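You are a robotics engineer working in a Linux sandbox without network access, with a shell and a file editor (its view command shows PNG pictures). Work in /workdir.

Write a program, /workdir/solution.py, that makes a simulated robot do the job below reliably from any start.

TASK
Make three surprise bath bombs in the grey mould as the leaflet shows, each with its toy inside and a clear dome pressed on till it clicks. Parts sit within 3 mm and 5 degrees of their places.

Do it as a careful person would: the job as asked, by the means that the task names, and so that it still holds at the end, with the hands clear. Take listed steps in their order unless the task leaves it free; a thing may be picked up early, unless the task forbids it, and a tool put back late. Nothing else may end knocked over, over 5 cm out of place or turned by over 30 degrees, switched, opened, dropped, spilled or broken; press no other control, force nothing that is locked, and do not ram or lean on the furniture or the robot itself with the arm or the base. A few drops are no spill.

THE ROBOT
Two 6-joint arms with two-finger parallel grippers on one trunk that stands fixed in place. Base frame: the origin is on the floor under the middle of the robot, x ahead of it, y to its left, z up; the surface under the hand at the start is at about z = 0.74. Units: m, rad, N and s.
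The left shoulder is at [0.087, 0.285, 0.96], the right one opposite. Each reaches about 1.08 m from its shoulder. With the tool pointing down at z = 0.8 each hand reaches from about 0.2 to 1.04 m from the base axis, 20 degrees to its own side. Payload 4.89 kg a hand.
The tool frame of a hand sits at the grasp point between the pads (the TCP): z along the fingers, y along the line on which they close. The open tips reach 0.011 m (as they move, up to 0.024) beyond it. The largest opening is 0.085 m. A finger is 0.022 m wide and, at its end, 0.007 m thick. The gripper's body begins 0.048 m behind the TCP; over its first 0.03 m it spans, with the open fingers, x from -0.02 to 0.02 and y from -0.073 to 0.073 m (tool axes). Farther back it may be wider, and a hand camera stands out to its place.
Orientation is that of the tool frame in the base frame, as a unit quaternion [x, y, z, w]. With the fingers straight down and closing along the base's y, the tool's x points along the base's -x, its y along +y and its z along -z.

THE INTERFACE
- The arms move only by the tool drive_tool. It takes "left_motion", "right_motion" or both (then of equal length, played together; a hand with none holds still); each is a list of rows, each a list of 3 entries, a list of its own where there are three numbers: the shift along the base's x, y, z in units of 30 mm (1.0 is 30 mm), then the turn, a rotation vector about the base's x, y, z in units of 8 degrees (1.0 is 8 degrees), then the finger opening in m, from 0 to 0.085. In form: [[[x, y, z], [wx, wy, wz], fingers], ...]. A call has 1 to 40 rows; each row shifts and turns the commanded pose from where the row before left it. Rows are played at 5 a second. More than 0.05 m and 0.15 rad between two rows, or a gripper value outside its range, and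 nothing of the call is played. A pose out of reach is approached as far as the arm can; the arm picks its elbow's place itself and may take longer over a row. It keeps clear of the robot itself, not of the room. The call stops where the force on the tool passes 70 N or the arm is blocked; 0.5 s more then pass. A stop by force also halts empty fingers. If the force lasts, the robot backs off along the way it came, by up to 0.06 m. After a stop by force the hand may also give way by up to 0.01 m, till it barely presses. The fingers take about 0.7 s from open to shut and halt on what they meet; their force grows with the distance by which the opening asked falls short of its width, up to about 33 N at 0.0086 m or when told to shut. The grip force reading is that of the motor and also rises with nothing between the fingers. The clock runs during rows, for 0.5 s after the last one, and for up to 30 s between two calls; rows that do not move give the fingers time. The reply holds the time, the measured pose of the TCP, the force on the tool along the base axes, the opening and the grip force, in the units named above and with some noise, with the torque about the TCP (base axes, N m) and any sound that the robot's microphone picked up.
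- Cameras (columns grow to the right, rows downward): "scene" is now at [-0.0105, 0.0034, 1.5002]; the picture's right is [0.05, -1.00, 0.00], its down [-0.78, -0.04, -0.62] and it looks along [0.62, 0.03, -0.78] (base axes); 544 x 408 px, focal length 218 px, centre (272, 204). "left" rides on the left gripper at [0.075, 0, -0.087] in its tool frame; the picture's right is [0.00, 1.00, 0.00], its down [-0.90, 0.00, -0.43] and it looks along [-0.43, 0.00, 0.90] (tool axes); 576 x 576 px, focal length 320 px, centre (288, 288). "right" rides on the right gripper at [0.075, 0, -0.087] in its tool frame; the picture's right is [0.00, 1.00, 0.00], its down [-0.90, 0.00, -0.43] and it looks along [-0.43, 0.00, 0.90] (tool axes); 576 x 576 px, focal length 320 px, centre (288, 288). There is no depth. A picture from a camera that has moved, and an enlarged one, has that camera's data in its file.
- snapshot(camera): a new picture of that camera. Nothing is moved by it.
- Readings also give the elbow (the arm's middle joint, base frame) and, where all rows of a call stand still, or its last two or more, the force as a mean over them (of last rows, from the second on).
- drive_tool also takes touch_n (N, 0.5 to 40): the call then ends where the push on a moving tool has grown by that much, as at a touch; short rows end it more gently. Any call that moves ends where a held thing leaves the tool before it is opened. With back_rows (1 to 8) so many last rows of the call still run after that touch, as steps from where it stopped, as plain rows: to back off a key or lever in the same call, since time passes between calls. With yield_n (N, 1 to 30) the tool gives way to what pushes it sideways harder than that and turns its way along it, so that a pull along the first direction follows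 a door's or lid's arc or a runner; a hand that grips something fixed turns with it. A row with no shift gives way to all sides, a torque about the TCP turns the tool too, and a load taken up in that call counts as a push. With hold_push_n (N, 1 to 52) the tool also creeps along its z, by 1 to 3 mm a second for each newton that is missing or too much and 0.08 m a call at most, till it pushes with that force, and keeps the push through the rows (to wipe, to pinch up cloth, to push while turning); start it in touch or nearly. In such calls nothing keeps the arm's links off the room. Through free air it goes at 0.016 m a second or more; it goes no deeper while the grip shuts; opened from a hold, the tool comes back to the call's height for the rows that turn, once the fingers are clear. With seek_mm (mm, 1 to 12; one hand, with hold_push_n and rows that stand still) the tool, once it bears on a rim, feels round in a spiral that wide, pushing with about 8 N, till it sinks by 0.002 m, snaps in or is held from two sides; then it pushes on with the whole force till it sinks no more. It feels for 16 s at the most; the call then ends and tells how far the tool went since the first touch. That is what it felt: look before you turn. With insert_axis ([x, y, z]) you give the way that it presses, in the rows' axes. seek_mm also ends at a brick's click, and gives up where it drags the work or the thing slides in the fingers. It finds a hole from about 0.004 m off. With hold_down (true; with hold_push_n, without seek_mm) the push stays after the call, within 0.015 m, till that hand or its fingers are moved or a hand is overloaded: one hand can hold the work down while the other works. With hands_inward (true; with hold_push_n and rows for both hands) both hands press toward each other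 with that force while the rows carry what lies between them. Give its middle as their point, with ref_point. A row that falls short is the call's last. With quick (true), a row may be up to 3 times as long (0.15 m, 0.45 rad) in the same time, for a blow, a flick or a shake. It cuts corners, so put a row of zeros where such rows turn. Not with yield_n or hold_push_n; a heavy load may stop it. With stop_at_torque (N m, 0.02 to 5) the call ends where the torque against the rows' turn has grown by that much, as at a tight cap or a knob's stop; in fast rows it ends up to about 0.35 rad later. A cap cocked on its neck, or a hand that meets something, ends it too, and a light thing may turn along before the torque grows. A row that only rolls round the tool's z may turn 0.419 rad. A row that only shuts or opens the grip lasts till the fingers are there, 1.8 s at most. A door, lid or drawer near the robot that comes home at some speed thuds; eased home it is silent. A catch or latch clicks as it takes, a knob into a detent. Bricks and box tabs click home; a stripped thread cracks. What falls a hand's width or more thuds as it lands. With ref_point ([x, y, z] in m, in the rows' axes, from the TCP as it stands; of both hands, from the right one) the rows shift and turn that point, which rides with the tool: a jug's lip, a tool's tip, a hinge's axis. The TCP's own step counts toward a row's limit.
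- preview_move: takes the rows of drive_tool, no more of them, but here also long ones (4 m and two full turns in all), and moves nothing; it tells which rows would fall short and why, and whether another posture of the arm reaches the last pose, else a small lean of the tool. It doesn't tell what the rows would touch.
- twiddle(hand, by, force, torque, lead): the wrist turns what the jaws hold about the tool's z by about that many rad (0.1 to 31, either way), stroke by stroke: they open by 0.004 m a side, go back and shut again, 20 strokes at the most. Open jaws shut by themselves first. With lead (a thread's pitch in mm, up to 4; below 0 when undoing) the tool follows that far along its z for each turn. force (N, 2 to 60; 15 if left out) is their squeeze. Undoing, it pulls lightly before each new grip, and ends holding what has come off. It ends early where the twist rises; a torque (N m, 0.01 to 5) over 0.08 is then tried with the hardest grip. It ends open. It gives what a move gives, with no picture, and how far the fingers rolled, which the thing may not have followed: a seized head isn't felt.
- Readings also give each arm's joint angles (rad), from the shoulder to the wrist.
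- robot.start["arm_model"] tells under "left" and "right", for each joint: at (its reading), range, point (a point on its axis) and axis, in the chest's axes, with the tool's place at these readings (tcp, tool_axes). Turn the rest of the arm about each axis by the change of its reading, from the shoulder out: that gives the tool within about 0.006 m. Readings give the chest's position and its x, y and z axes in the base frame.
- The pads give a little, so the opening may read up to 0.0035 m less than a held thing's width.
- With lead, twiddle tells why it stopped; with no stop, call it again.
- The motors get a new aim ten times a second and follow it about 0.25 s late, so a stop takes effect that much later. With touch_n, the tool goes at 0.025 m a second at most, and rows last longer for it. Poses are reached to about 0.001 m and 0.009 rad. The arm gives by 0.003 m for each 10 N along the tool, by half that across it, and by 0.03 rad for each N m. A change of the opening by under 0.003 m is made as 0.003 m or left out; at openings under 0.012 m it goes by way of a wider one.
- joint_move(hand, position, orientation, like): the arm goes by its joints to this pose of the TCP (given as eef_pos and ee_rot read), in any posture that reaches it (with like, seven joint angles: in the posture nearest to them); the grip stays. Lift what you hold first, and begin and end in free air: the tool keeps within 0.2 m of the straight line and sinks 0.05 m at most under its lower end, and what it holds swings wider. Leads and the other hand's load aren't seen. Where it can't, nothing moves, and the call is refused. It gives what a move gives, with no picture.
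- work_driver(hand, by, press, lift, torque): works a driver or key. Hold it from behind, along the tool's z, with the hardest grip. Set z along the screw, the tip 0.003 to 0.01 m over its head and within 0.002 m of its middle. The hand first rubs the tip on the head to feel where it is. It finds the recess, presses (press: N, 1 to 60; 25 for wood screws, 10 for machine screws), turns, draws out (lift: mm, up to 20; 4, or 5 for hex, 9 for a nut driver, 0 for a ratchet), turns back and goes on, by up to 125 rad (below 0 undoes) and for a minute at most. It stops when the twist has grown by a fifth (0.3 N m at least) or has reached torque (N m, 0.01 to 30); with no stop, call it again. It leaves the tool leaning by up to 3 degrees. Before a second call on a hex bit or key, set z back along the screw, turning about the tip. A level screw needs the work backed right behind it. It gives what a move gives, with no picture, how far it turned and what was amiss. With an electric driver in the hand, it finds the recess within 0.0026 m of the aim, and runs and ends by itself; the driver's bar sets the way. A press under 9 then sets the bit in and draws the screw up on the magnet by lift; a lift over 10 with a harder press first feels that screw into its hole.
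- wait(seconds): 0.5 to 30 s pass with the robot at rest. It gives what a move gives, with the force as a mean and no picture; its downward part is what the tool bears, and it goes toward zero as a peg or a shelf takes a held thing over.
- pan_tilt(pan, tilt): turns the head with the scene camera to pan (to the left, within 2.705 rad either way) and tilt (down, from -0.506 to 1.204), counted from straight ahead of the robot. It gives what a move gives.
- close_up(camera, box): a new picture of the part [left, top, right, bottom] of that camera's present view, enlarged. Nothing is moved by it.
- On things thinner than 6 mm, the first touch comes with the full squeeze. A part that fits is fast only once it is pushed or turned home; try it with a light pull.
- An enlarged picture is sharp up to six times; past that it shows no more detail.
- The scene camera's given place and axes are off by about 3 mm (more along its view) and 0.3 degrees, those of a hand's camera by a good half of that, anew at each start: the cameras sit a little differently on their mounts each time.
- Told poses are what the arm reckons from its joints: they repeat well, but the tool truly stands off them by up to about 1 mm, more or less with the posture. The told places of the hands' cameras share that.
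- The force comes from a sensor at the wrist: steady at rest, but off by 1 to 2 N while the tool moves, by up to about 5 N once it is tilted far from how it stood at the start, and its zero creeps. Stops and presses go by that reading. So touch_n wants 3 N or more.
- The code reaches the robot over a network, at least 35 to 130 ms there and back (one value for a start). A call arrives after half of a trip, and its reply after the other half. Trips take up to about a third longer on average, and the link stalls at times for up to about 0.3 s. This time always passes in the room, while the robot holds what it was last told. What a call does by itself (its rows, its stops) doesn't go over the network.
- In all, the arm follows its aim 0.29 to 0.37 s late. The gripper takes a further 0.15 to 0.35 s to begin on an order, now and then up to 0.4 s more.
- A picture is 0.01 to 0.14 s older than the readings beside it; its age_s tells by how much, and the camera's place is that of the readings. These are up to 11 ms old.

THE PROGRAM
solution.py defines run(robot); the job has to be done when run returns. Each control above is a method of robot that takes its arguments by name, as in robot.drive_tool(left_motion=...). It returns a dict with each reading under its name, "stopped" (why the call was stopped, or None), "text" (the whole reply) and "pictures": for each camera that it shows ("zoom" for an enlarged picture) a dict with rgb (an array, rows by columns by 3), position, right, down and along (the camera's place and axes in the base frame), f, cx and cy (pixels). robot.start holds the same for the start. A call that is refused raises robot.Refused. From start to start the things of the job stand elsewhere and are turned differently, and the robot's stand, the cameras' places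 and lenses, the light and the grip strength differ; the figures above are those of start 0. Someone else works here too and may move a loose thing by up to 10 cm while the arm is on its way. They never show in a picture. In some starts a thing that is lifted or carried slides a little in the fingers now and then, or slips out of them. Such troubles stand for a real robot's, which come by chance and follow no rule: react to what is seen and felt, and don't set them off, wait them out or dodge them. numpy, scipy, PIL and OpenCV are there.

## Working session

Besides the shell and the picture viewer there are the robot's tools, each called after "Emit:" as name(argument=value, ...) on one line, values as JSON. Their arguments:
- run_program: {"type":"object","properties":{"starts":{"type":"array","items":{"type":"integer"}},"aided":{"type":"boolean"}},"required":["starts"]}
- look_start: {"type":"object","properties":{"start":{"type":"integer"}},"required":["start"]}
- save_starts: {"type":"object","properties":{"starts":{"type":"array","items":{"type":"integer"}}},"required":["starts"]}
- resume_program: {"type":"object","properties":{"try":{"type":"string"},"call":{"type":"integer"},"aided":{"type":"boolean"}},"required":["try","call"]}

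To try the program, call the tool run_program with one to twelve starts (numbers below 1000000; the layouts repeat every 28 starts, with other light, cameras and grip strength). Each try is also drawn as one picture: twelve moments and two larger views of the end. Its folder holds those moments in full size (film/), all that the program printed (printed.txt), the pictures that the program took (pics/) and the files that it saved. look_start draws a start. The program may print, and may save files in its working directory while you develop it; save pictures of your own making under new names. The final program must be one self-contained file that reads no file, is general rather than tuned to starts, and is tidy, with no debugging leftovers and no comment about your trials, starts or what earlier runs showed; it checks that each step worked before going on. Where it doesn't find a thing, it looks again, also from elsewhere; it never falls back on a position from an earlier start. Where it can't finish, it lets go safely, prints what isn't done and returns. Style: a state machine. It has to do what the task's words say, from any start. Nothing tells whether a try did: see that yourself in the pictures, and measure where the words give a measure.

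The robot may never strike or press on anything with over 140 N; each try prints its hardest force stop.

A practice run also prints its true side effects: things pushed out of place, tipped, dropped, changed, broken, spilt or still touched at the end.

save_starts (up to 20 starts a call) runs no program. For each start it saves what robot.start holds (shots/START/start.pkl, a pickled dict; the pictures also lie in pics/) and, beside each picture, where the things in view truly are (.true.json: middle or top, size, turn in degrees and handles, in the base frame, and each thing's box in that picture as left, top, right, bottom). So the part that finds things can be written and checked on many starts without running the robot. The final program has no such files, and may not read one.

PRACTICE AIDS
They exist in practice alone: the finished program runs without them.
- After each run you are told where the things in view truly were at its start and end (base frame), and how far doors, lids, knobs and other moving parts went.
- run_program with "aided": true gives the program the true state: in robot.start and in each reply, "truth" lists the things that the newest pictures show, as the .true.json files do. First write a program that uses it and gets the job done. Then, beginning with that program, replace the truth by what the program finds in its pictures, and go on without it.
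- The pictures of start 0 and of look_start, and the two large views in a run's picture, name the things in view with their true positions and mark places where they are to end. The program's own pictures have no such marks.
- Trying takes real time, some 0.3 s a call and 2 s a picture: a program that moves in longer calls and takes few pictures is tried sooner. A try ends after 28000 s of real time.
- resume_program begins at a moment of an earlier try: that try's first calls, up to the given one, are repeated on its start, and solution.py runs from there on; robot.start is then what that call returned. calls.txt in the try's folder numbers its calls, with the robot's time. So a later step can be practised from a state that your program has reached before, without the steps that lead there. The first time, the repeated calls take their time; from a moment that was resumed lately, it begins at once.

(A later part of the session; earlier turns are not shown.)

```bash
cd /workdir; wc -l src/*.py; cat src/1_shapes.py
```

```text
  375 src/1_shapes.py
  348 src/2_vision.py
  354 src/3_hand.py
  433 src/4_job.py
 1510 total
"""Makes three surprise bath bombs in the grey mould.

The hand cameras find each part by its colour and measure it by fitting its shape to the
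edges in close-ups. The left hand sets the shells, the right hand the toys and the domes.
Lengths are in mm and angles in degrees.
"""
from collections import Counter, namedtuple
from functools import cached_property, lru_cache
from itertools import product

import cv2
import numpy as np
from scipy import ndimage
from scipy.spatial.transform import Rotation

TABLE = 740.0
X, Y, Z = np.eye(3)


# ---------------------------------------------------------------- geometry

def norm(v):
    return np.linalg.norm(v, axis=-1)


def unit(v):
    v = np.asarray(v, float)
    return v / (norm(v)[..., None] + 1e-12)


def turn(axis, angle):
    return Rotation.from_rotvec(np.radians(angle) * unit(axis)).as_matrix()


def turn_vector(R):
    return np.degrees(Rotation.from_matrix(R).as_rotvec())


def angle_between(a, b):
    return float(np.degrees(np.arccos(np.clip(unit(a) @ unit(b), -1, 1))))


def swing(a, b):
    """The shortest rotation that takes direction a to direction b."""
    return turn(np.cross(a, b) + 1e-9 * X, angle_between(a, b))


def across(direction):
    """Two unit vectors that make a right-handed frame with the direction."""
    first = unit(np.cross(direction, (0.31, 0.53, 0.79)))
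    return first, np.cross(unit(direction), first)


def wrap(angle):
    return (angle + 180) % 360 - 180


def circle(radius, centre=(0, 0, 0), count=48):
    """Points and tangents of a level circle."""
    a = np.linspace(0, 2 * np.pi, count, endpoint=False)
    out = np.stack([np.cos(a), np.sin(a), 0 * a], 1)
    return centre + radius * out, np.cross(Z, out)


def segment(a, b, count):
    """Points and tangents of a straight line."""
    return np.linspace(a, b, count + 2)[1:-1], np.tile(unit(np.subtract(b, a)), (count, 1))


def rectangle(half_x, half_y, z, count):
    corners = [(sx * half_x, sy * half_y, z) for sx, sy in ((1, 1), (-1, 1), (-1, -1), (1, -1))]
    return joined([segment(corners[i - 1], corners[i], count) for i in range(4)])


def joined(pairs):
    return tuple(np.concatenate(column) for column in zip(*pairs))


def along_loop(corners, step):
    """Evenly spaced points round a closed polygon, with the side that each lies on."""
    corners = np.asarray(corners, float)
    sides = np.roll(corners, -1, 0) - corners
    ends = np.cumsum(norm(sides))
    s = np.arange(0, ends[-1], step)
    i = np.searchsorted(ends, s, side="right")
    return corners[i] + unit(sides[i]) * (s - ends[i] + norm(sides[i]))[:, None], sides[i]


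def box_distance(points, low, high):
    d = np.maximum(np.subtract(low, points), np.subtract(points, high))
    return norm(np.maximum(d, 0)) + np.minimum(d.max(-1), 0)


class Pose:
    """Position and rotation of a frame; calling it maps points out of that frame."""

    def __init__(self, p=(0, 0, 0), R=np.eye(3)):
        self.p, self.R = np.array(p, float), R

    def __call__(self, points):
        return np.asarray(points, float) @ self.R.T + self.p

    def __matmul__(self, other):
        return Pose(self(other.p), self.R @ other.R)

    def local(self, points):
        return (np.asarray(points, float) - self.p) @ self.R

    def inverse(self):
        return Pose(-self.p @ self.R, self.R.T)

    def moved(self, shift):
        return Pose(self.p + shift, self.R)

    def turned(self, R, pivot):
        return Pose(pivot + R @ (self.p - pivot), R @ self.R)

    @property
    def axis(self):
        return self.R[:, 2]

    @property
    def tilt(self):
        return angle_between(self.axis, Z)

    @property
    def yaw(self):
        level = swing(self.axis, Z) @ self.R
        return float(np.degrees(np.arctan2(level[1, 0], level[0, 0])))


# ---------------------------------------------------------------- shapes
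# A shape has its origin at the middle of its foot. outline(eye) gives the points and
# tangents of the edges seen from there, distance(points) how far points lie outside it.

class Round:
    """A body of revolution, given by its section as (radius, height) corners."""

    def __init__(self, section, creases=(), rim=None):
        self.section, self.creases, self.rim = np.array(section, float), creases, rim
        self.radius, self.height = self.section.max(0)
        self.centre = Z * self.height / 2
        self.skin = np.concatenate([circle(r, Z * z, 96)[0] for r, z in section if r > 0])
        self.cloud = self.skin[::4]

    @cached_property
    def _field(self):
        solid = np.zeros((800, 800), np.uint8)
        for side in (1, -1):
            corners = np.round((self.section * (side, 1) + (80, 50)) * 5).astype(np.int32)
            cv2.fillPoly(solid, [corners], 1)
        return (ndimage.distance_transform_edt(1 - solid) - ndimage.distance_transform_edt(solid)) / 5

    def distance(self, points):
        at = np.stack([points[..., 2] + 50, norm(points[..., :2]) + 80]) * 5
        row, column = np.clip(at + 0.5, 0, 799).astype(int)
        return self._field[row, column]

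    def outline(self, eye):
        sight = unit(self.centre - eye)
        rays = self.skin - eye
        flat = rays @ np.transpose(across(sight)) / (rays @ sight)[:, None]
        hull = cv2.convexHull(np.float32(flat * 1000), returnPoints=False)[:, 0]
        points, tangents = along_loop(self.skin[hull], 2.0)
        edges = [(points, unit(tangents))]
        for r, z in self.creases:
            points, tangents = circle(r, Z * z)
            seen = ~shaded(self, points, eye)
            edges.append((points[seen], tangents[seen]))
        if self.rim:
            r, thickness = self.rim
            points, tangents = circle(r, Z * thickness, 60)
            out = unit(np.cross(tangents, points - eye)) * thickness
            edges += [(points + out, tangents), (points - out, tangents)]
        return joined(edges)


class Toy:
    """A figure of ellipsoids (centre, radii, pitch, of the body's colour), paired where y > 0."""

    HALF = np.array([11.5, 8.5])
    SHOULDER, height, radius = 12.0, 21.0, 14.5
    centre = Z * 10
    cloud = np.array(list(product((-11.5, 0, 11.5), (-8.5, 0, 8.5), (0, 6, 12)))
                     + list(product((-7, 7), (-7, 7), (21,))), float)

    def __init__(self, shift, blobs):
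        blobs = [((x + shift, y * side, z), *rest) for (x, y, z), *rest in blobs
                 for side in ((1, -1) if y else (1,))]
        self.centres = np.array([b[0] for b in blobs], float)
        self.squeeze = np.array([turn(Y, b[2]).T / np.array(b[1])[:, None] for b in blobs])
        self.coloured = np.array([b[3] for b in blobs])

    def distance(self, points):
        return np.minimum(box_distance(points, (*-self.HALF, 0), (*self.HALF, self.SHOULDER)),
                          box_distance(points, (-8, -7.5, 0), (8, 7.5, self.height)))

    def outline(self, eye):
        edges = []
        for i, (centre, squeeze) in enumerate(zip(self.centres, self.squeeze)):
            stretch, seen_from = np.linalg.inv(squeeze), squeeze @ (eye - centre)
            frame = stretch @ np.transpose([*across(seen_from), unit(seen_from)])
            lift = 1 / norm(seen_from)
            points, tangents = circle(np.sqrt(1 - lift ** 2), Z * lift, int(8 + 3 * np.linalg.norm(stretch)))
            edges.append((points @ frame.T + centre, unit(tangents @ frame.T), np.full(len(points), i)))
        points, tangents, owner = joined(edges)
        start = (points - self.centres[:, None]) @ self.squeeze.transpose(0, 2, 1)
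        way = (eye - points) @ self.squeeze.transpose(0, 2, 1)
        nearest = np.clip(-(start * way).sum(-1) / (way * way).sum(-1), 0, 1)
        covered = norm(start + nearest[..., None] * way) < 1.03
        covered[owner, np.arange(len(owner))] = False
        seen = ~covered.any(0)
        return points[seen], tangents[seen]

    def paint(self, origins, way):
        """Whether parallel rays from these origins meet the body's colour first."""
        start = (origins - self.centres[:, None]) @ self.squeeze.transpose(0, 2, 1)
        way = (self.squeeze @ way)[:, None]
        a, b = (way * way).sum(-1), (start * way).sum(-1)
        root = b * b - a * ((start * start).sum(-1) - 1)
        depth = np.where(root > 0, (-b - np.sqrt(np.abs(root))) / a, np.inf)
        return (root > 0).any(0) & self.coloured[depth.argmin(0)]

    @cached_property
    def portraits(self):
        """The toy's colour patch from all round: view axes, the patch's middle, the patch."""
        i = np.arange(360) + 0.5
        z, a = 1 - i / 180, i * np.pi * (3 - 5 ** 0.5)
        ways = np.stack([np.sqrt(1 - z * z) * np.cos(a), np.sqrt(1 - z * z) * np.sin(a), z], 1)
        frames, middles, patches = [], [], []
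        for way in ways:
            frame = np.transpose([*across(way), way])
            grid = PATCH @ frame.T
            middle = self.centre + grid[self.paint(self.centre + grid, way)].mean(0)
            frames.append(frame)
            middles.append(middle)
            patches.append(soften(self.paint(middle + grid, way)))
        return np.array(frames), np.array(middles), np.array(patches)


class Mould:
    """The plate with three cups; a dot of colour lies before each."""

    HALF, TOP, FLOOR, RING = np.array([125.0, 46.0]), 11.5, 7.5, 17.5
    CUPS = [np.array([x, 6.0, 0.0]) for x in (-80, 0, 80)]
    DOTS = [np.array([x, -35.0, 12.0]) for x in (-80, 0, 80)]
    centre, radius = Z * TOP, 135.0
    _edges = joined([rectangle(*HALF + 0.9, TOP, 30)] + [circle(7.35, dot, 20) for dot in DOTS]
                    + [circle(22.4, cup + Z * 17.5, 40) for cup in CUPS])

    def outline(self, eye):
        return self._edges

    def distance(self, points):
        r = np.min([norm((points - cup)[..., :2]) for cup in self.CUPS], 0)
        plate = box_distance(points, (*-self.HALF, -20), (*self.HALF, self.TOP))
        ring = box_distance(np.stack([r, points[..., 2]], -1), (22.4, 0), (25.4, self.RING))
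        return np.minimum(np.maximum(plate, np.minimum(22.4 - r, points[..., 2] - self.FLOOR)), ring)


class Board:
    HALF, TOP = np.array([100.0, 132.0]), 7.5
    centre, radius = Z * TOP, 166.0

    def outline(self, eye):
        return rectangle(*self.HALF, self.TOP, 30)

    def distance(self, points):
        return box_distance(points, (*-self.HALF, -20), (*self.HALF, self.TOP))


class Gripper:
    """The hand at one opening, in the tool frame."""

    centre = np.zeros(3)

    def __init__(self, opening):
        a, t = opening / 2, tip_reach(opening)
        fingers = [(-11, 11, [(a, t), (a + 7, t), (a + 7, t - 38), (a, t - 38)]),
                   (-9, 9, [(a + 7, t - 6), (a + 14.5, t - 6), (a + 14.5, t - 45), (a + 7, t - 45)]),
                   (-19, 19, [(a, t - 39), (a + 16, t - 38), (min(a + 34, 73), t - 52),
                              (73, -80), (73, -97), (6, -97)])]
        self.prisms = [(x0, x1, np.multiply(section, (side, 1))) for x0, x1, section in fingers for side in (1, -1)]
        self.prisms += [(x0, x1, [(-y, z0), (y, z0), (y, z1), (-y, z1)]) for x0, x1, y, z0, z1 in (
            (-16, 16, 35, -56, -108),       # palm
            (38, 102, 15, -88, -130),       # camera
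            (-55, -27, 18, -90, -130),      # connector
            (-38, 38, 38, -104, -230))]     # body and wrist
        self.opening, self.tip = opening, t

    @property
    def in_view(self):
        """The corners of each piece that the hand's own camera sees."""
        return [np.array([(x, *corner) for x in (x0, x1) for corner in section])
                for x0, x1, section in self.prisms[:7]]

    @cached_property
    def cloud(self):
        points = []
        for i, (x0, x1, section) in enumerate(self.prisms):
            step = 7 if i < 4 else 16
            loop = np.concatenate([section, along_loop(section, step)[0], [np.mean(section, 0)]])
            points += [np.insert(loop, 0, x, 1) for x in np.linspace(x0, x1, 2 + int((x1 - x0) / step))]
        return np.concatenate(points)

    def outline(self, eye):
        """The edges of the two pads that stand out best; their corners are rounded."""
        edges, t, r = [], self.tip, 4.75
        a = np.linspace(0.1, 1.5, 8)
        for side in (1, -1):
            y = side * (self.opening / 2 + 0.3)
            near = np.array([11 - r + r * np.cos(np.pi / 6), y, t - r / 2])
            edges += [segment((-11, y, t - r), (-11, y, t - 26), 16),
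                      segment((r - 11, y, t), (11 - r, y, t), 12),
                      segment(near + Y * side * 0.5, near + Y * side * 6.5, 10),
                      (np.stack([r - 11 - r * np.cos(a), y + 0 * a, t - r + r * np.sin(a)], 1),
                       np.stack([np.sin(a), 0 * a, np.cos(a)], 1))]
        return joined(edges)


def tip_reach(opening):
    """How far the fingertips stand beyond the tool point."""
    return 11 + (np.sqrt(57.15 ** 2 - (opening / 2 - 4.9) ** 2) - 43) * 0.94


@lru_cache(maxsize=None)
def gripper(opening):
    return Gripper(opening)


def shaded(shape, points, eye):
    """Which points the shape hides from the eye, all in the shape's frame."""
    steps = np.geomspace(1, 110, 22)[:, None, None]
    return (shape.distance(points + steps * unit(eye - points)) < -0.35).any(0)


def soften(patch):
    side = int(len(PATCH) ** 0.5)
    return cv2.GaussianBlur(np.float32(patch).reshape(side, side), (0, 0), 0.7).ravel()


PATCH = np.array([(u, v, 0) for v, u in product(np.linspace(-16, 16, 41), repeat=2)])
BOWL = [(0, 0), (12, 0), (15.5, 2), (17.7, 4), (19.6, 6), (20.9, 8), (22.1, 10), (23, 12),
        (23.45, 14), (24, 16), (24, 24)]
LOWER = Round(BOWL + [(18.5, 24), (17.2, 27.5), (15, 27.5), (15, 12), (0, 12)],
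              creases=[(24, 24), (14.9, 27.5), (14.9, 12)])
UPPER = Round([(r, 24 - z) for r, z in BOWL] + [(19.5, 0), (15, 4), (15, 12), (0, 12)],
              creases=[(24, 0), (19.5, 0)])
DOME = Round([(0, 0), (27.4, 0), (28.7, 1.3), (27.2, 2.6), (27.2, 29), (26.5, 35), (23.2, 42),
              (17.2, 47.4), (8.5, 50), (0, 51)], rim=(27.4, 1.3))
DUCK = Toy(-1, [((0, 0, 6), (11, 8.5, 6), 0, True), ((5, 0, 15.5), (5.5, 5.5, 5.5), 0, True),
                ((-8.5, 0, 10.5), (4, 3.5, 2.5), 40, True), ((10.6, 0, 14.6), (3.4, 3, 1.35), 0, False),
                ((8.2, 3.8, 17.3), (1, 1, 1), 0, False)])
FISH = Toy(2, [((1, 0, 9), (9.5, 7.5, 8.5), 0, True), ((0, 0, 17.6), (5.5, 1.5, 3.9), 0, True),
               ((-10.5, 0, 12.55), (4.5, 1.5, 3), 40, True), ((-10.5, 0, 6.6), (4.5, 1.5, 3), -40, True),
               ((-1, 5.1, 1.5), (4, 4, 1.3), 0, True), ((7, 5, 11.5), (1.1, 1.1, 1.1), 0, False)])
FROG = Toy(-1, [((0, 0, 7), (10, 8.5, 7), 0, True), ((5, 0, 13), (7, 8, 5), 0, True),
                ((-3, 7, 4), (5.5, 2.5, 4), 0, True), ((8, 6, 1.5), (3, 2, 1.5), 0, True),
                ((6, 4.5, 18.3), (2.8, 2.8, 2.8), 0, False), ((7.9, 4.6, 18.4), (1.3, 1.3, 1.3), 0, False)])
MOULD, BOARD = Mould(), Board()


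class Thing:
    """Something on the table, with the pose in which it was last seen."""

    def __init__(self, name, shape, colour=None, pose=None):
        self.name, self.shape, self.colour, self.pose = name, shape, colour, pose

    @property
    def centre(self):
        return self.pose(self.shape.centre)

    def distance(self, points):
        return self.shape.distance(self.pose.local(points))
```

```bash
cd /workdir; cat src/2_vision.py
```

```text
# ---------------------------------------------------------------- pictures

# Hue, its tolerance, least and greatest saturation.
COLOURS = {
    "pink": (342, 12, 0.28, 0.68), "blue": (212, 20, 0.28, 0.85), "green": (122, 25, 0.22, 0.62),
    "yellow": (52, 8, 0.38, 0.78), "purple": (272, 25, 0.17, 0.45), "white": (0, 360, -1, 0.17),
    "duck": (46, 10, 0.72, 2), "fish": (22, 9, 0.60, 2), "frog": (120, 28, 0.40, 2),
    "wood": (38, 14, 0.17, 0.52)}
LOOK_ALIKES = {"frog": ["green"], "green": ["frog"], "duck": ["yellow"], "yellow": ["duck"], "white": [None],
               None: ["pink", "blue", "green", "white", "yellow", "purple"]}
TONE = np.float32([[0.6, 0.6, 0.6], [1.4, -1.4, 0], [0.8, 0.8, -1.6]])

Fit = namedtuple("Fit", "pose support")


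def sample(image, pixels):
    flat = np.float32(pixels).reshape(-1, pixels.shape[-2], 2)
    values = cv2.remap(image, flat, None, cv2.INTER_LINEAR, borderMode=cv2.BORDER_REPLICATE)
    return values.reshape(pixels.shape[:-1] + image.shape[2:])


def likeness(rgb, colour):
    """From 0 to 1: how well each pixel matches a named colour."""
    hsv = cv2.cvtColor(rgb.reshape(1, -1, 3), cv2.COLOR_RGB2HSV).reshape(rgb.shape)
    hue, tolerance, least, greatest = COLOURS[colour]
    margins = [(tolerance - np.abs(wrap(hsv[..., 0] - hue))) / 5, (hsv[..., 1] - least) / 0.08,
               (greatest - hsv[..., 1]) / 0.08, (hsv[..., 2] - (0.3 if colour == "white" else 0.09)) / 0.05]
    return np.clip(0.5 + np.min(margins, 0), 0, 1)


class View:
    """One picture of a hand camera, with that hand's fingers masked out."""

    def __init__(self, picture, tool, opening, offset=np.zeros(3)):
        u, _, vt = np.linalg.svd(np.array([picture[k] for k in ("right", "down", "along")], float))
        self.axes, self.tool = u @ vt, tool
        self.eye = np.array(picture["position"]) * 1000 + tool.R @ offset
        self.f, self.middle = picture["f"], np.array([picture["cx"], picture["cy"]]) - 0.5
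        self.rgb = cv2.GaussianBlur(np.float32(picture["rgb"]) / 255, (0, 0), 0.6)
        self.size = np.array(self.rgb.shape[1::-1])
        self.clear = np.zeros(self.rgb.shape[:2], np.float32)
        self.clear[3:-3, 3:-3] = 1
        for corners in Gripper(opening).in_view if opening is not None else ():
            hull = cv2.convexHull(np.int32(self.project(tool(corners))))
            cv2.fillConvexPoly(self.clear, hull, 0)
            cv2.polylines(self.clear, [hull], True, 0, int(2 + self.f / 60))

    def project(self, points):
        q = (points - self.eye) @ self.axes.T
        return q[..., :2] / np.maximum(q[..., 2:], 1) * self.f + self.middle

    def shows(self, points):
        return sample(self.clear, self.project(points)) > 0.99

    def colours(self, points):
        return sample(self.rgb, self.project(points))

    @cached_property
    def tone(self):
        return cv2.GaussianBlur(np.sqrt(self.rgb) @ TONE.T, (0, 0), 0.8)

    @cached_property
    def least_edge(self):
        """The least change across an edge that stands out from the grain."""
        return max(0.012, 2.2 * float(np.median(norm(self.tone[3::4, ::4] - self.tone[:-3:4, ::4]))))

    def outline(self, shape, pose, screens=()):
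        """The shape's visible edge points and their normals, in the base frame."""
        points, tangents = shape.outline(pose.local(self.eye))
        points = pose(points)
        seen = self.shows(points)
        for thing in screens:
            seen &= ~shaded(thing.shape, thing.pose.local(points), thing.pose.local(self.eye))
        return points[seen], unit(np.cross(tangents @ pose.R.T, points - self.eye))[seen]

    def edges(self, points, normals, reach):
        """For each point, the way along its normal to the best edge, and how sure that edge is."""
        pixels = self.project(points)
        per_mm = self.project(points + normals) - pixels
        pixel = 1 / np.median(norm(per_mm))
        reach = max(reach, 2 * pixel)
        step = max(pixel / 2, reach / 30)
        gap, count = int(np.ceil(max(1.2 * pixel, 0.2) / step)), int(reach / step) + 1
        t = np.arange(-count - gap, count + gap + 1) * step
        line = pixels[:, None] + t[:, None] * per_mm[:, None]
        aside = (per_mm[:, ::-1] * (1, -1) * max(pixel, 0.2))[:, None]
        tones = sum(sample(self.tone, line + k * aside) for k in (-2, -1, 0, 1, 2)) / 5
        change, t = norm(tones[:, 2 * gap:] - tones[:, :-2 * gap]), t[gap + 1:-gap - 1]
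        before, at, after = change[:, :-2], change[:, 1:-1], change[:, 2:]
        worth = ((at >= before) & (at > after)) * at / (at + 5 * self.least_edge) * np.exp(-(t / reach) ** 2)
        best = np.arange(len(points)), worth.argmax(1)
        before, at, after = before[best], at[best], after[best]
        offset = t[best[1]] + step * np.clip((before - after) / (2 * (before + after - 2 * at) - 1e-9), -1, 1)
        return offset, np.clip(at / self.least_edge - 0.7, 0, 1) * (worth[best] > 0)

    def slide(self, points, normals, reach):
        """The shift across the line of sight that lays these edge points best on the picture's."""
        middle = points.mean(0)
        step = max(0.5, reach / 20, 0.8 * norm(middle - self.eye) / self.f)
        ticks = np.arange(-reach, reach + step / 2, step)
        shifts = np.array(list(product(ticks, ticks))) @ np.array(across(middle - self.eye))
        moves = (self.project(middle + shifts) - self.project(middle))[:, None]
        inner, outer = (sample(self.tone, self.project(points + s * step * normals) + moves) for s in (-1, 1))
        change = norm(inner - outer)
        return shifts[(change / (change + 4 * self.least_edge)).mean(1).argmax()]


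def triangulate(views, points, guess):
    """The point nearest to the lines from each view's eye through its point."""
    A, b = np.eye(3) * 1e-3, guess * 1e-3
    for view, point in zip(views, points):
        way = unit(point - view.eye)
        flat = np.eye(3) - np.outer(way, way)
        A, b = A + flat, b + flat @ point
    return np.linalg.solve(A, b)


def slide_onto(shape, pose, views, reach, screens=()):
    """Shifts a pose till the shape's outline lies on the edges in each view."""
    centre, used, points = pose(shape.centre), [], []
    for view in views:
        edge, normals = view.outline(shape, pose, screens)
        if len(edge) > 15:
            used.append(view)
            points.append(centre + view.slide(edge[::2], normals[::2], reach))
    return pose.moved(triangulate(used, points, centre) - centre)


def refine(shape, pose, views, slack, reaches=(2.5, 1.5, 1.0, 0.6, 0.6), screens=(), frame=np.eye(3),
           anchor=None):
    """Fits a shape to the edges in the views.

    slack holds how far it may lie from the anchor pose along and about the frame's axes. The
    fit's support is the share of the outline that lies on an edge.
    """
    anchor, count = anchor or pose, 6 + 3 * len(views)
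    spread = np.r_[slack, np.full(count - 6, 0.4 if len(views) > 1 else 1e-3)]
    drift, support = np.zeros((len(views), 3)), 0.0
    for reach in reaches:
        centre, rows, offsets, sureness = pose(shape.centre), [], [], []
        for i, view in enumerate(views):
            points, normals = view.outline(shape, pose.moved(drift[i]), screens)
            if len(points) < 15:
                continue
            offset, sure = view.edges(points, normals, reach)
            row = np.zeros((len(points), count))
            row[:, :3], row[:, 6 + 3 * i:9 + 3 * i] = normals @ frame, normals
            row[:, 3:6] = np.radians(np.cross(points - centre, normals)) @ frame
            rows.append(row)
            offsets.append(offset)
            sureness.append(sure)
        if not rows:
            return Fit(pose, 0.0)
        rows, offsets, sureness = map(np.concatenate, (rows, offsets, sureness))
        off_anchor = np.r_[(centre - anchor(shape.centre)) @ frame, turn_vector(pose.R @ anchor.R.T) @ frame,
                           drift.ravel()]
        pixel = np.mean([norm(centre - view.eye) / view.f for view in views])
        change = np.zeros(count)
        for scale in np.maximum(reach * np.array([0.6, 0.35, 0.25]), 0.4 * pixel):
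            weight = sureness / (1 + ((offsets - rows @ change) / scale) ** 2) * 600 * len(views) / len(rows)
            change = np.linalg.solve(rows.T * weight @ rows + np.diag(spread ** -2.0),
                                     rows.T * weight @ offsets - off_anchor / spread ** 2)
        pose = pose.turned(turn(frame @ change[3:6], norm(change[3:6])), centre).moved(frame @ change[:3])
        drift += change[6:].reshape(-1, 3)
        support = float(np.mean(sureness * (np.abs(offsets - rows @ change) < max(reach / 2, 0.8 * pixel))))
    return Fit(pose, support)


def colour_share(thing, pose, views, screens=()):
    """How much of what lies just inside the thing's outline has its colour."""
    shares, centre = [], pose(thing.shape.centre)
    for view in views:
        points, _ = view.outline(thing.shape, pose, screens)
        points = centre + 0.75 * (points - centre)
        if len(points):
            shares += list(likeness(view.colours(points), thing.colour)[view.shows(points)])
    return float(np.mean(shares)) if shares else 0.0


def measure_round(thing, near, views, screens=()):
    """The pose of a shell or dome near a point; one that fits badly upright is tried tipped over."""
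    shape, upright = thing.shape, Pose(near - thing.shape.centre)
    best = Fit(upright, 0.0)
    tips = [(tip, bearing) for tip, step in ((0, 360), (25, 60), (180, 360), (90, 30), (140, 60))
            for bearing in range(0, 360, step)]
    for tip, bearing in tips:
        start = slide_onto(shape, upright.turned(turn(turn(Z, bearing) @ X, tip), near), views, 14, screens)
        for reaches in ((1.5, 1.5, 1, 0.6, 0.6), (4, 3, 2, 1.5, 1, 0.6, 0.6)):
            fit = refine(shape, start, views, (4, 4, 4, 15, 15, 15), reaches, screens)
            if fit.support > best.support + 0.01:
                best = fit
        if best.support > 0.8:
            break
    if thing.colour and colour_share(thing, best.pose, views, screens) < 0.3:
        return Fit(upright, 0.0)
    return best


def toy_patches(thing, view, near):
    """The toy's colour patch in a view at each roll: its middle, the axes and the patches."""
    middle = near
    for size in (1.7, 1.2, 1.2):
        way = unit(middle - view.eye)
        frame = np.transpose([*across(way), way])
        points = middle + size * PATCH @ frame.T
        weights = likeness(view.colours(points), thing.colour) * view.shows(points)
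        labels, count = ndimage.label(ndimage.binary_dilation(weights.reshape(41, 41) > 0.5))
        if not count:
            return None
        weights *= labels.ravel() == 1 + np.argmax(ndimage.sum(weights, labels.ravel(), np.arange(count) + 1))
        middle = weights @ points / weights.sum()
    frames = np.array([frame @ turn(Z, roll) for roll in range(0, 360, 10)])
    patches = likeness(view.colours(middle + PATCH @ frames.transpose(0, 2, 1)), thing.colour)
    return middle, frames, np.array([soften(patch) for patch in patches])


def measure_toy(thing, near, views, screens=()):
    """The pose of a toy that may lie any way up, from its colour patch and then its edges."""
    shape = thing.shape
    for _ in range(2):
        seen = [toy_patches(thing, view, near) for view in views]
        if any(s is None for s in seen):
            return Fit(Pose(near - shape.centre), 0.0)
        near = triangulate(views, [s[0] for s in seen], near)
    frames, middles, portraits = shape.portraits
    turns = (seen[0][1][None] @ frames.transpose(0, 2, 1)[:, None]).reshape(-1, 3, 3)
    mismatch, chosen = 0, []
    for _, axes, patches in seen:
        table = (portraits ** 2).sum(1)[:, None] + (patches ** 2).sum(1) - 2 * portraits @ patches.T
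        way = (axes[0][:, 2] @ turns @ frames[:, :, 2].T).argmax(1)
        roll = (np.einsum("nij,nj->ni", turns, frames[way, :, 0]) @ axes[:, :, 0].T).argmax(1)
        mismatch = mismatch + table[way, roll]
        chosen.append(way)
    fits, tried = [], []
    for i in np.argsort(mismatch)[:200]:
        if all(np.trace(turns[i].T @ R) < 2.7 for R in tried) and len(tried) < 4:
            tried.append(turns[i])
            origins = [s[0] - turns[i] @ middles[way[i]] for s, way in zip(seen, chosen)]
            start = Pose(triangulate(views, origins, np.mean(origins, 0)), turns[i])
            fits.append(refine(shape, start, views, (3, 3, 3, 15, 15, 15), (2, 1.5, 1, 1, 0.6, 0.6), screens))
    return max(fits, key=lambda fit: fit.support)


def camera_error(view, opening):
    """Where the camera truly sits, from how it sees its own pads: (offset, support)."""
    hand, fits = Gripper(opening), []
    for depth in (-5, 0, 5):
        start = slide_onto(hand, view.tool.moved(depth * unit(view.tool.p - view.eye)), [view], 6)
        fits.append(refine(hand, start, [view], (4, 4, 4, 0.01, 0.01, 0.01), (2, 1.5, 1, 0.7, 0.7), anchor=view.tool))
    pose, support = max(fits, key=lambda fit: fit.support)
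    return -view.tool.local(pose.p), support


class Chart:
    """Pictures resampled as a map of one level plane, a cell to the millimetre."""

    LOW, HIGH = np.array([330, -660]), np.array([880, 660])
    CELLS = np.stack(np.meshgrid(*map(np.arange, LOW, HIGH), indexing="ij"), -1).astype(np.float32)

    def __init__(self, views, z):
        points = np.insert(self.CELLS, 2, z, -1)
        self.rgb, nearest = np.zeros(points.shape, np.float32), np.full(points.shape[:2], np.inf)
        for view in views:
            pixels, distance = view.project(points), norm(points - view.eye)
            better = (sample(view.clear, pixels) > 0.99) & (distance < np.minimum(nearest, 1.8 * (view.eye[2] - z)))
            self.rgb[better], nearest[better] = sample(view.rgb, pixels)[better], distance[better]
        self.seen = np.float32(np.isfinite(nearest))

    @staticmethod
    def shifted(layer, by):
        """The layer as read at an offset from each cell."""
        return cv2.warpAffine(layer, np.float32([[1, 0, -by[1]], [0, 1, -by[0]]]), layer.shape[::-1])

    def mean_in_ring(self, layer, inner, outer):
        r = np.hypot(*np.ogrid[-outer:outer + 1, -outer:outer + 1])
        kernel = np.float32((r >= inner) & (r <= outer))
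        return cv2.filter2D(layer * self.seen, -1, kernel / kernel.sum(), borderType=cv2.BORDER_CONSTANT)

    def blobs(self, colour, inner, outer):
        """How well each cell is the middle of a spot of that colour and size."""
        layer = likeness(self.rgb, colour)
        around = self.mean_in_ring(layer + 0.6 * (1 - self.seen), outer, outer + 6)
        return self.mean_in_ring(layer, 0, inner) - 1.5 * around

    def rims(self, radius):
        """How well each cell is the middle of a thin, pale ring."""
        pale = np.log(self.rgb[..., 2] + 0.03) - 0.6 * np.log(self.rgb[..., 0] + 0.03)
        inside, total = cv2.erode(self.seen, np.ones((13, 13))), 0
        for bearing in range(0, 180, 15):
            out, along, _ = turn(Z, bearing).T
            line = sum(self.shifted(pale, k * along) for k in (-3, -1, 1, 3)) / 4
            ridge = line - np.maximum(self.shifted(line, 3.5 * out), self.shifted(line, -3.5 * out))
            ridge = np.clip((ridge - 0.01) / 0.05, 0, 1) * inside
            ridge = np.max([self.shifted(ridge, k * out) * (1 - 0.1 * abs(k)) for k in range(-3, 4)], 0)
            total = total + self.shifted(ridge, radius * out) + self.shifted(ridge, -radius * out)
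        return total / 24

    def peaks(self, score, least, spacing, count):
        """The best places of a score, as (score, (x, y))."""
        found, score = [], score.copy()
        while len(found) < count and score.max() > least:
            cell = np.unravel_index(score.argmax(), score.shape)
            found.append((float(score[cell]), self.LOW + np.array(cell, float)))
            cv2.circle(score, (int(cell[1]), int(cell[0])), spacing, -1, -1)
        return found

    def match(self, terms, yaws, allowed):
        """The best level pose for a pattern of (colour, points, weight), and its score."""
        layers = {colour: cv2.blur(likeness(self.rgb, colour) * self.seen, (7, 7))[::3, ::3].copy()
                  for colour, _, _ in terms}
        best = Fit(None, -np.inf)
        for yaw in yaws:
            score = sum(self.shifted(layers[colour], turn(Z, yaw) @ point / 3) * (weight / len(points))
                        for colour, points, weight in terms for point in points)
            score[~allowed[::3, ::3]] = -np.inf
            cell = np.unravel_index(score.argmax(), score.shape)
            if score[cell] > best.support:
                best = Fit(Pose((*(self.LOW + 3 * np.array(cell)), TABLE), turn(Z, yaw)), float(score[cell]))
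        return best


def find_board(chart, views, side):
    terms = [("wood", rectangle(*(BOARD.HALF - 6), 0, 6)[0], 1), ("wood", rectangle(*(BOARD.HALF + 6), 0, 6)[0], -1)]
    pose, score = chart.match(terms, range(-12, 13, 3), side * chart.CELLS[..., 1] > 60)
    return refine(BOARD, pose, views, (5, 5, 0.01, 0.01, 0.01, 4), (6, 4, 3)).pose if score > 0.4 else None


def find_mould(chart, allowed):
    terms = [("white", rectangle(*(MOULD.HALF - 6), 0, 4)[0], 0.4),
             ("white", rectangle(*(MOULD.HALF + 7), 0, 4)[0], -0.4)]
    terms += [(colour, [dot], 0.2) for (colour, _, _), dot in zip(RECIPE, MOULD.DOTS)]
    pose, score = chart.match(terms, range(0, 360, 4), allowed)
    return pose if score > 0.42 else None


def find_leaflet_foot(chart, beyond):
    """The x at which the pale leaflet begins behind the boards."""
    pale = np.median(chart.rgb[:, np.abs(chart.CELLS[0, :, 1]) < 170, 1], 1)
    rise = ndimage.uniform_filter1d(pale, 5)[6:] - ndimage.uniform_filter1d(pale, 5)[:-6]
    x = chart.CELLS[3:-3, 0, 0]
    return float(x[np.argmax(np.where((x > beyond + 5) & (x < beyond + 45), rise, -1))])


# What the leaflet shows for each cup: lower shell (as the dot), toy, upper shell.
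RECIPE = [("pink", "duck", "white"), ("blue", "fish", "yellow"), ("green", "frog", "purple")]
TOYS = {"duck": DUCK, "fish": FISH, "frog": FROG}
TOY_HEADING = -30
```

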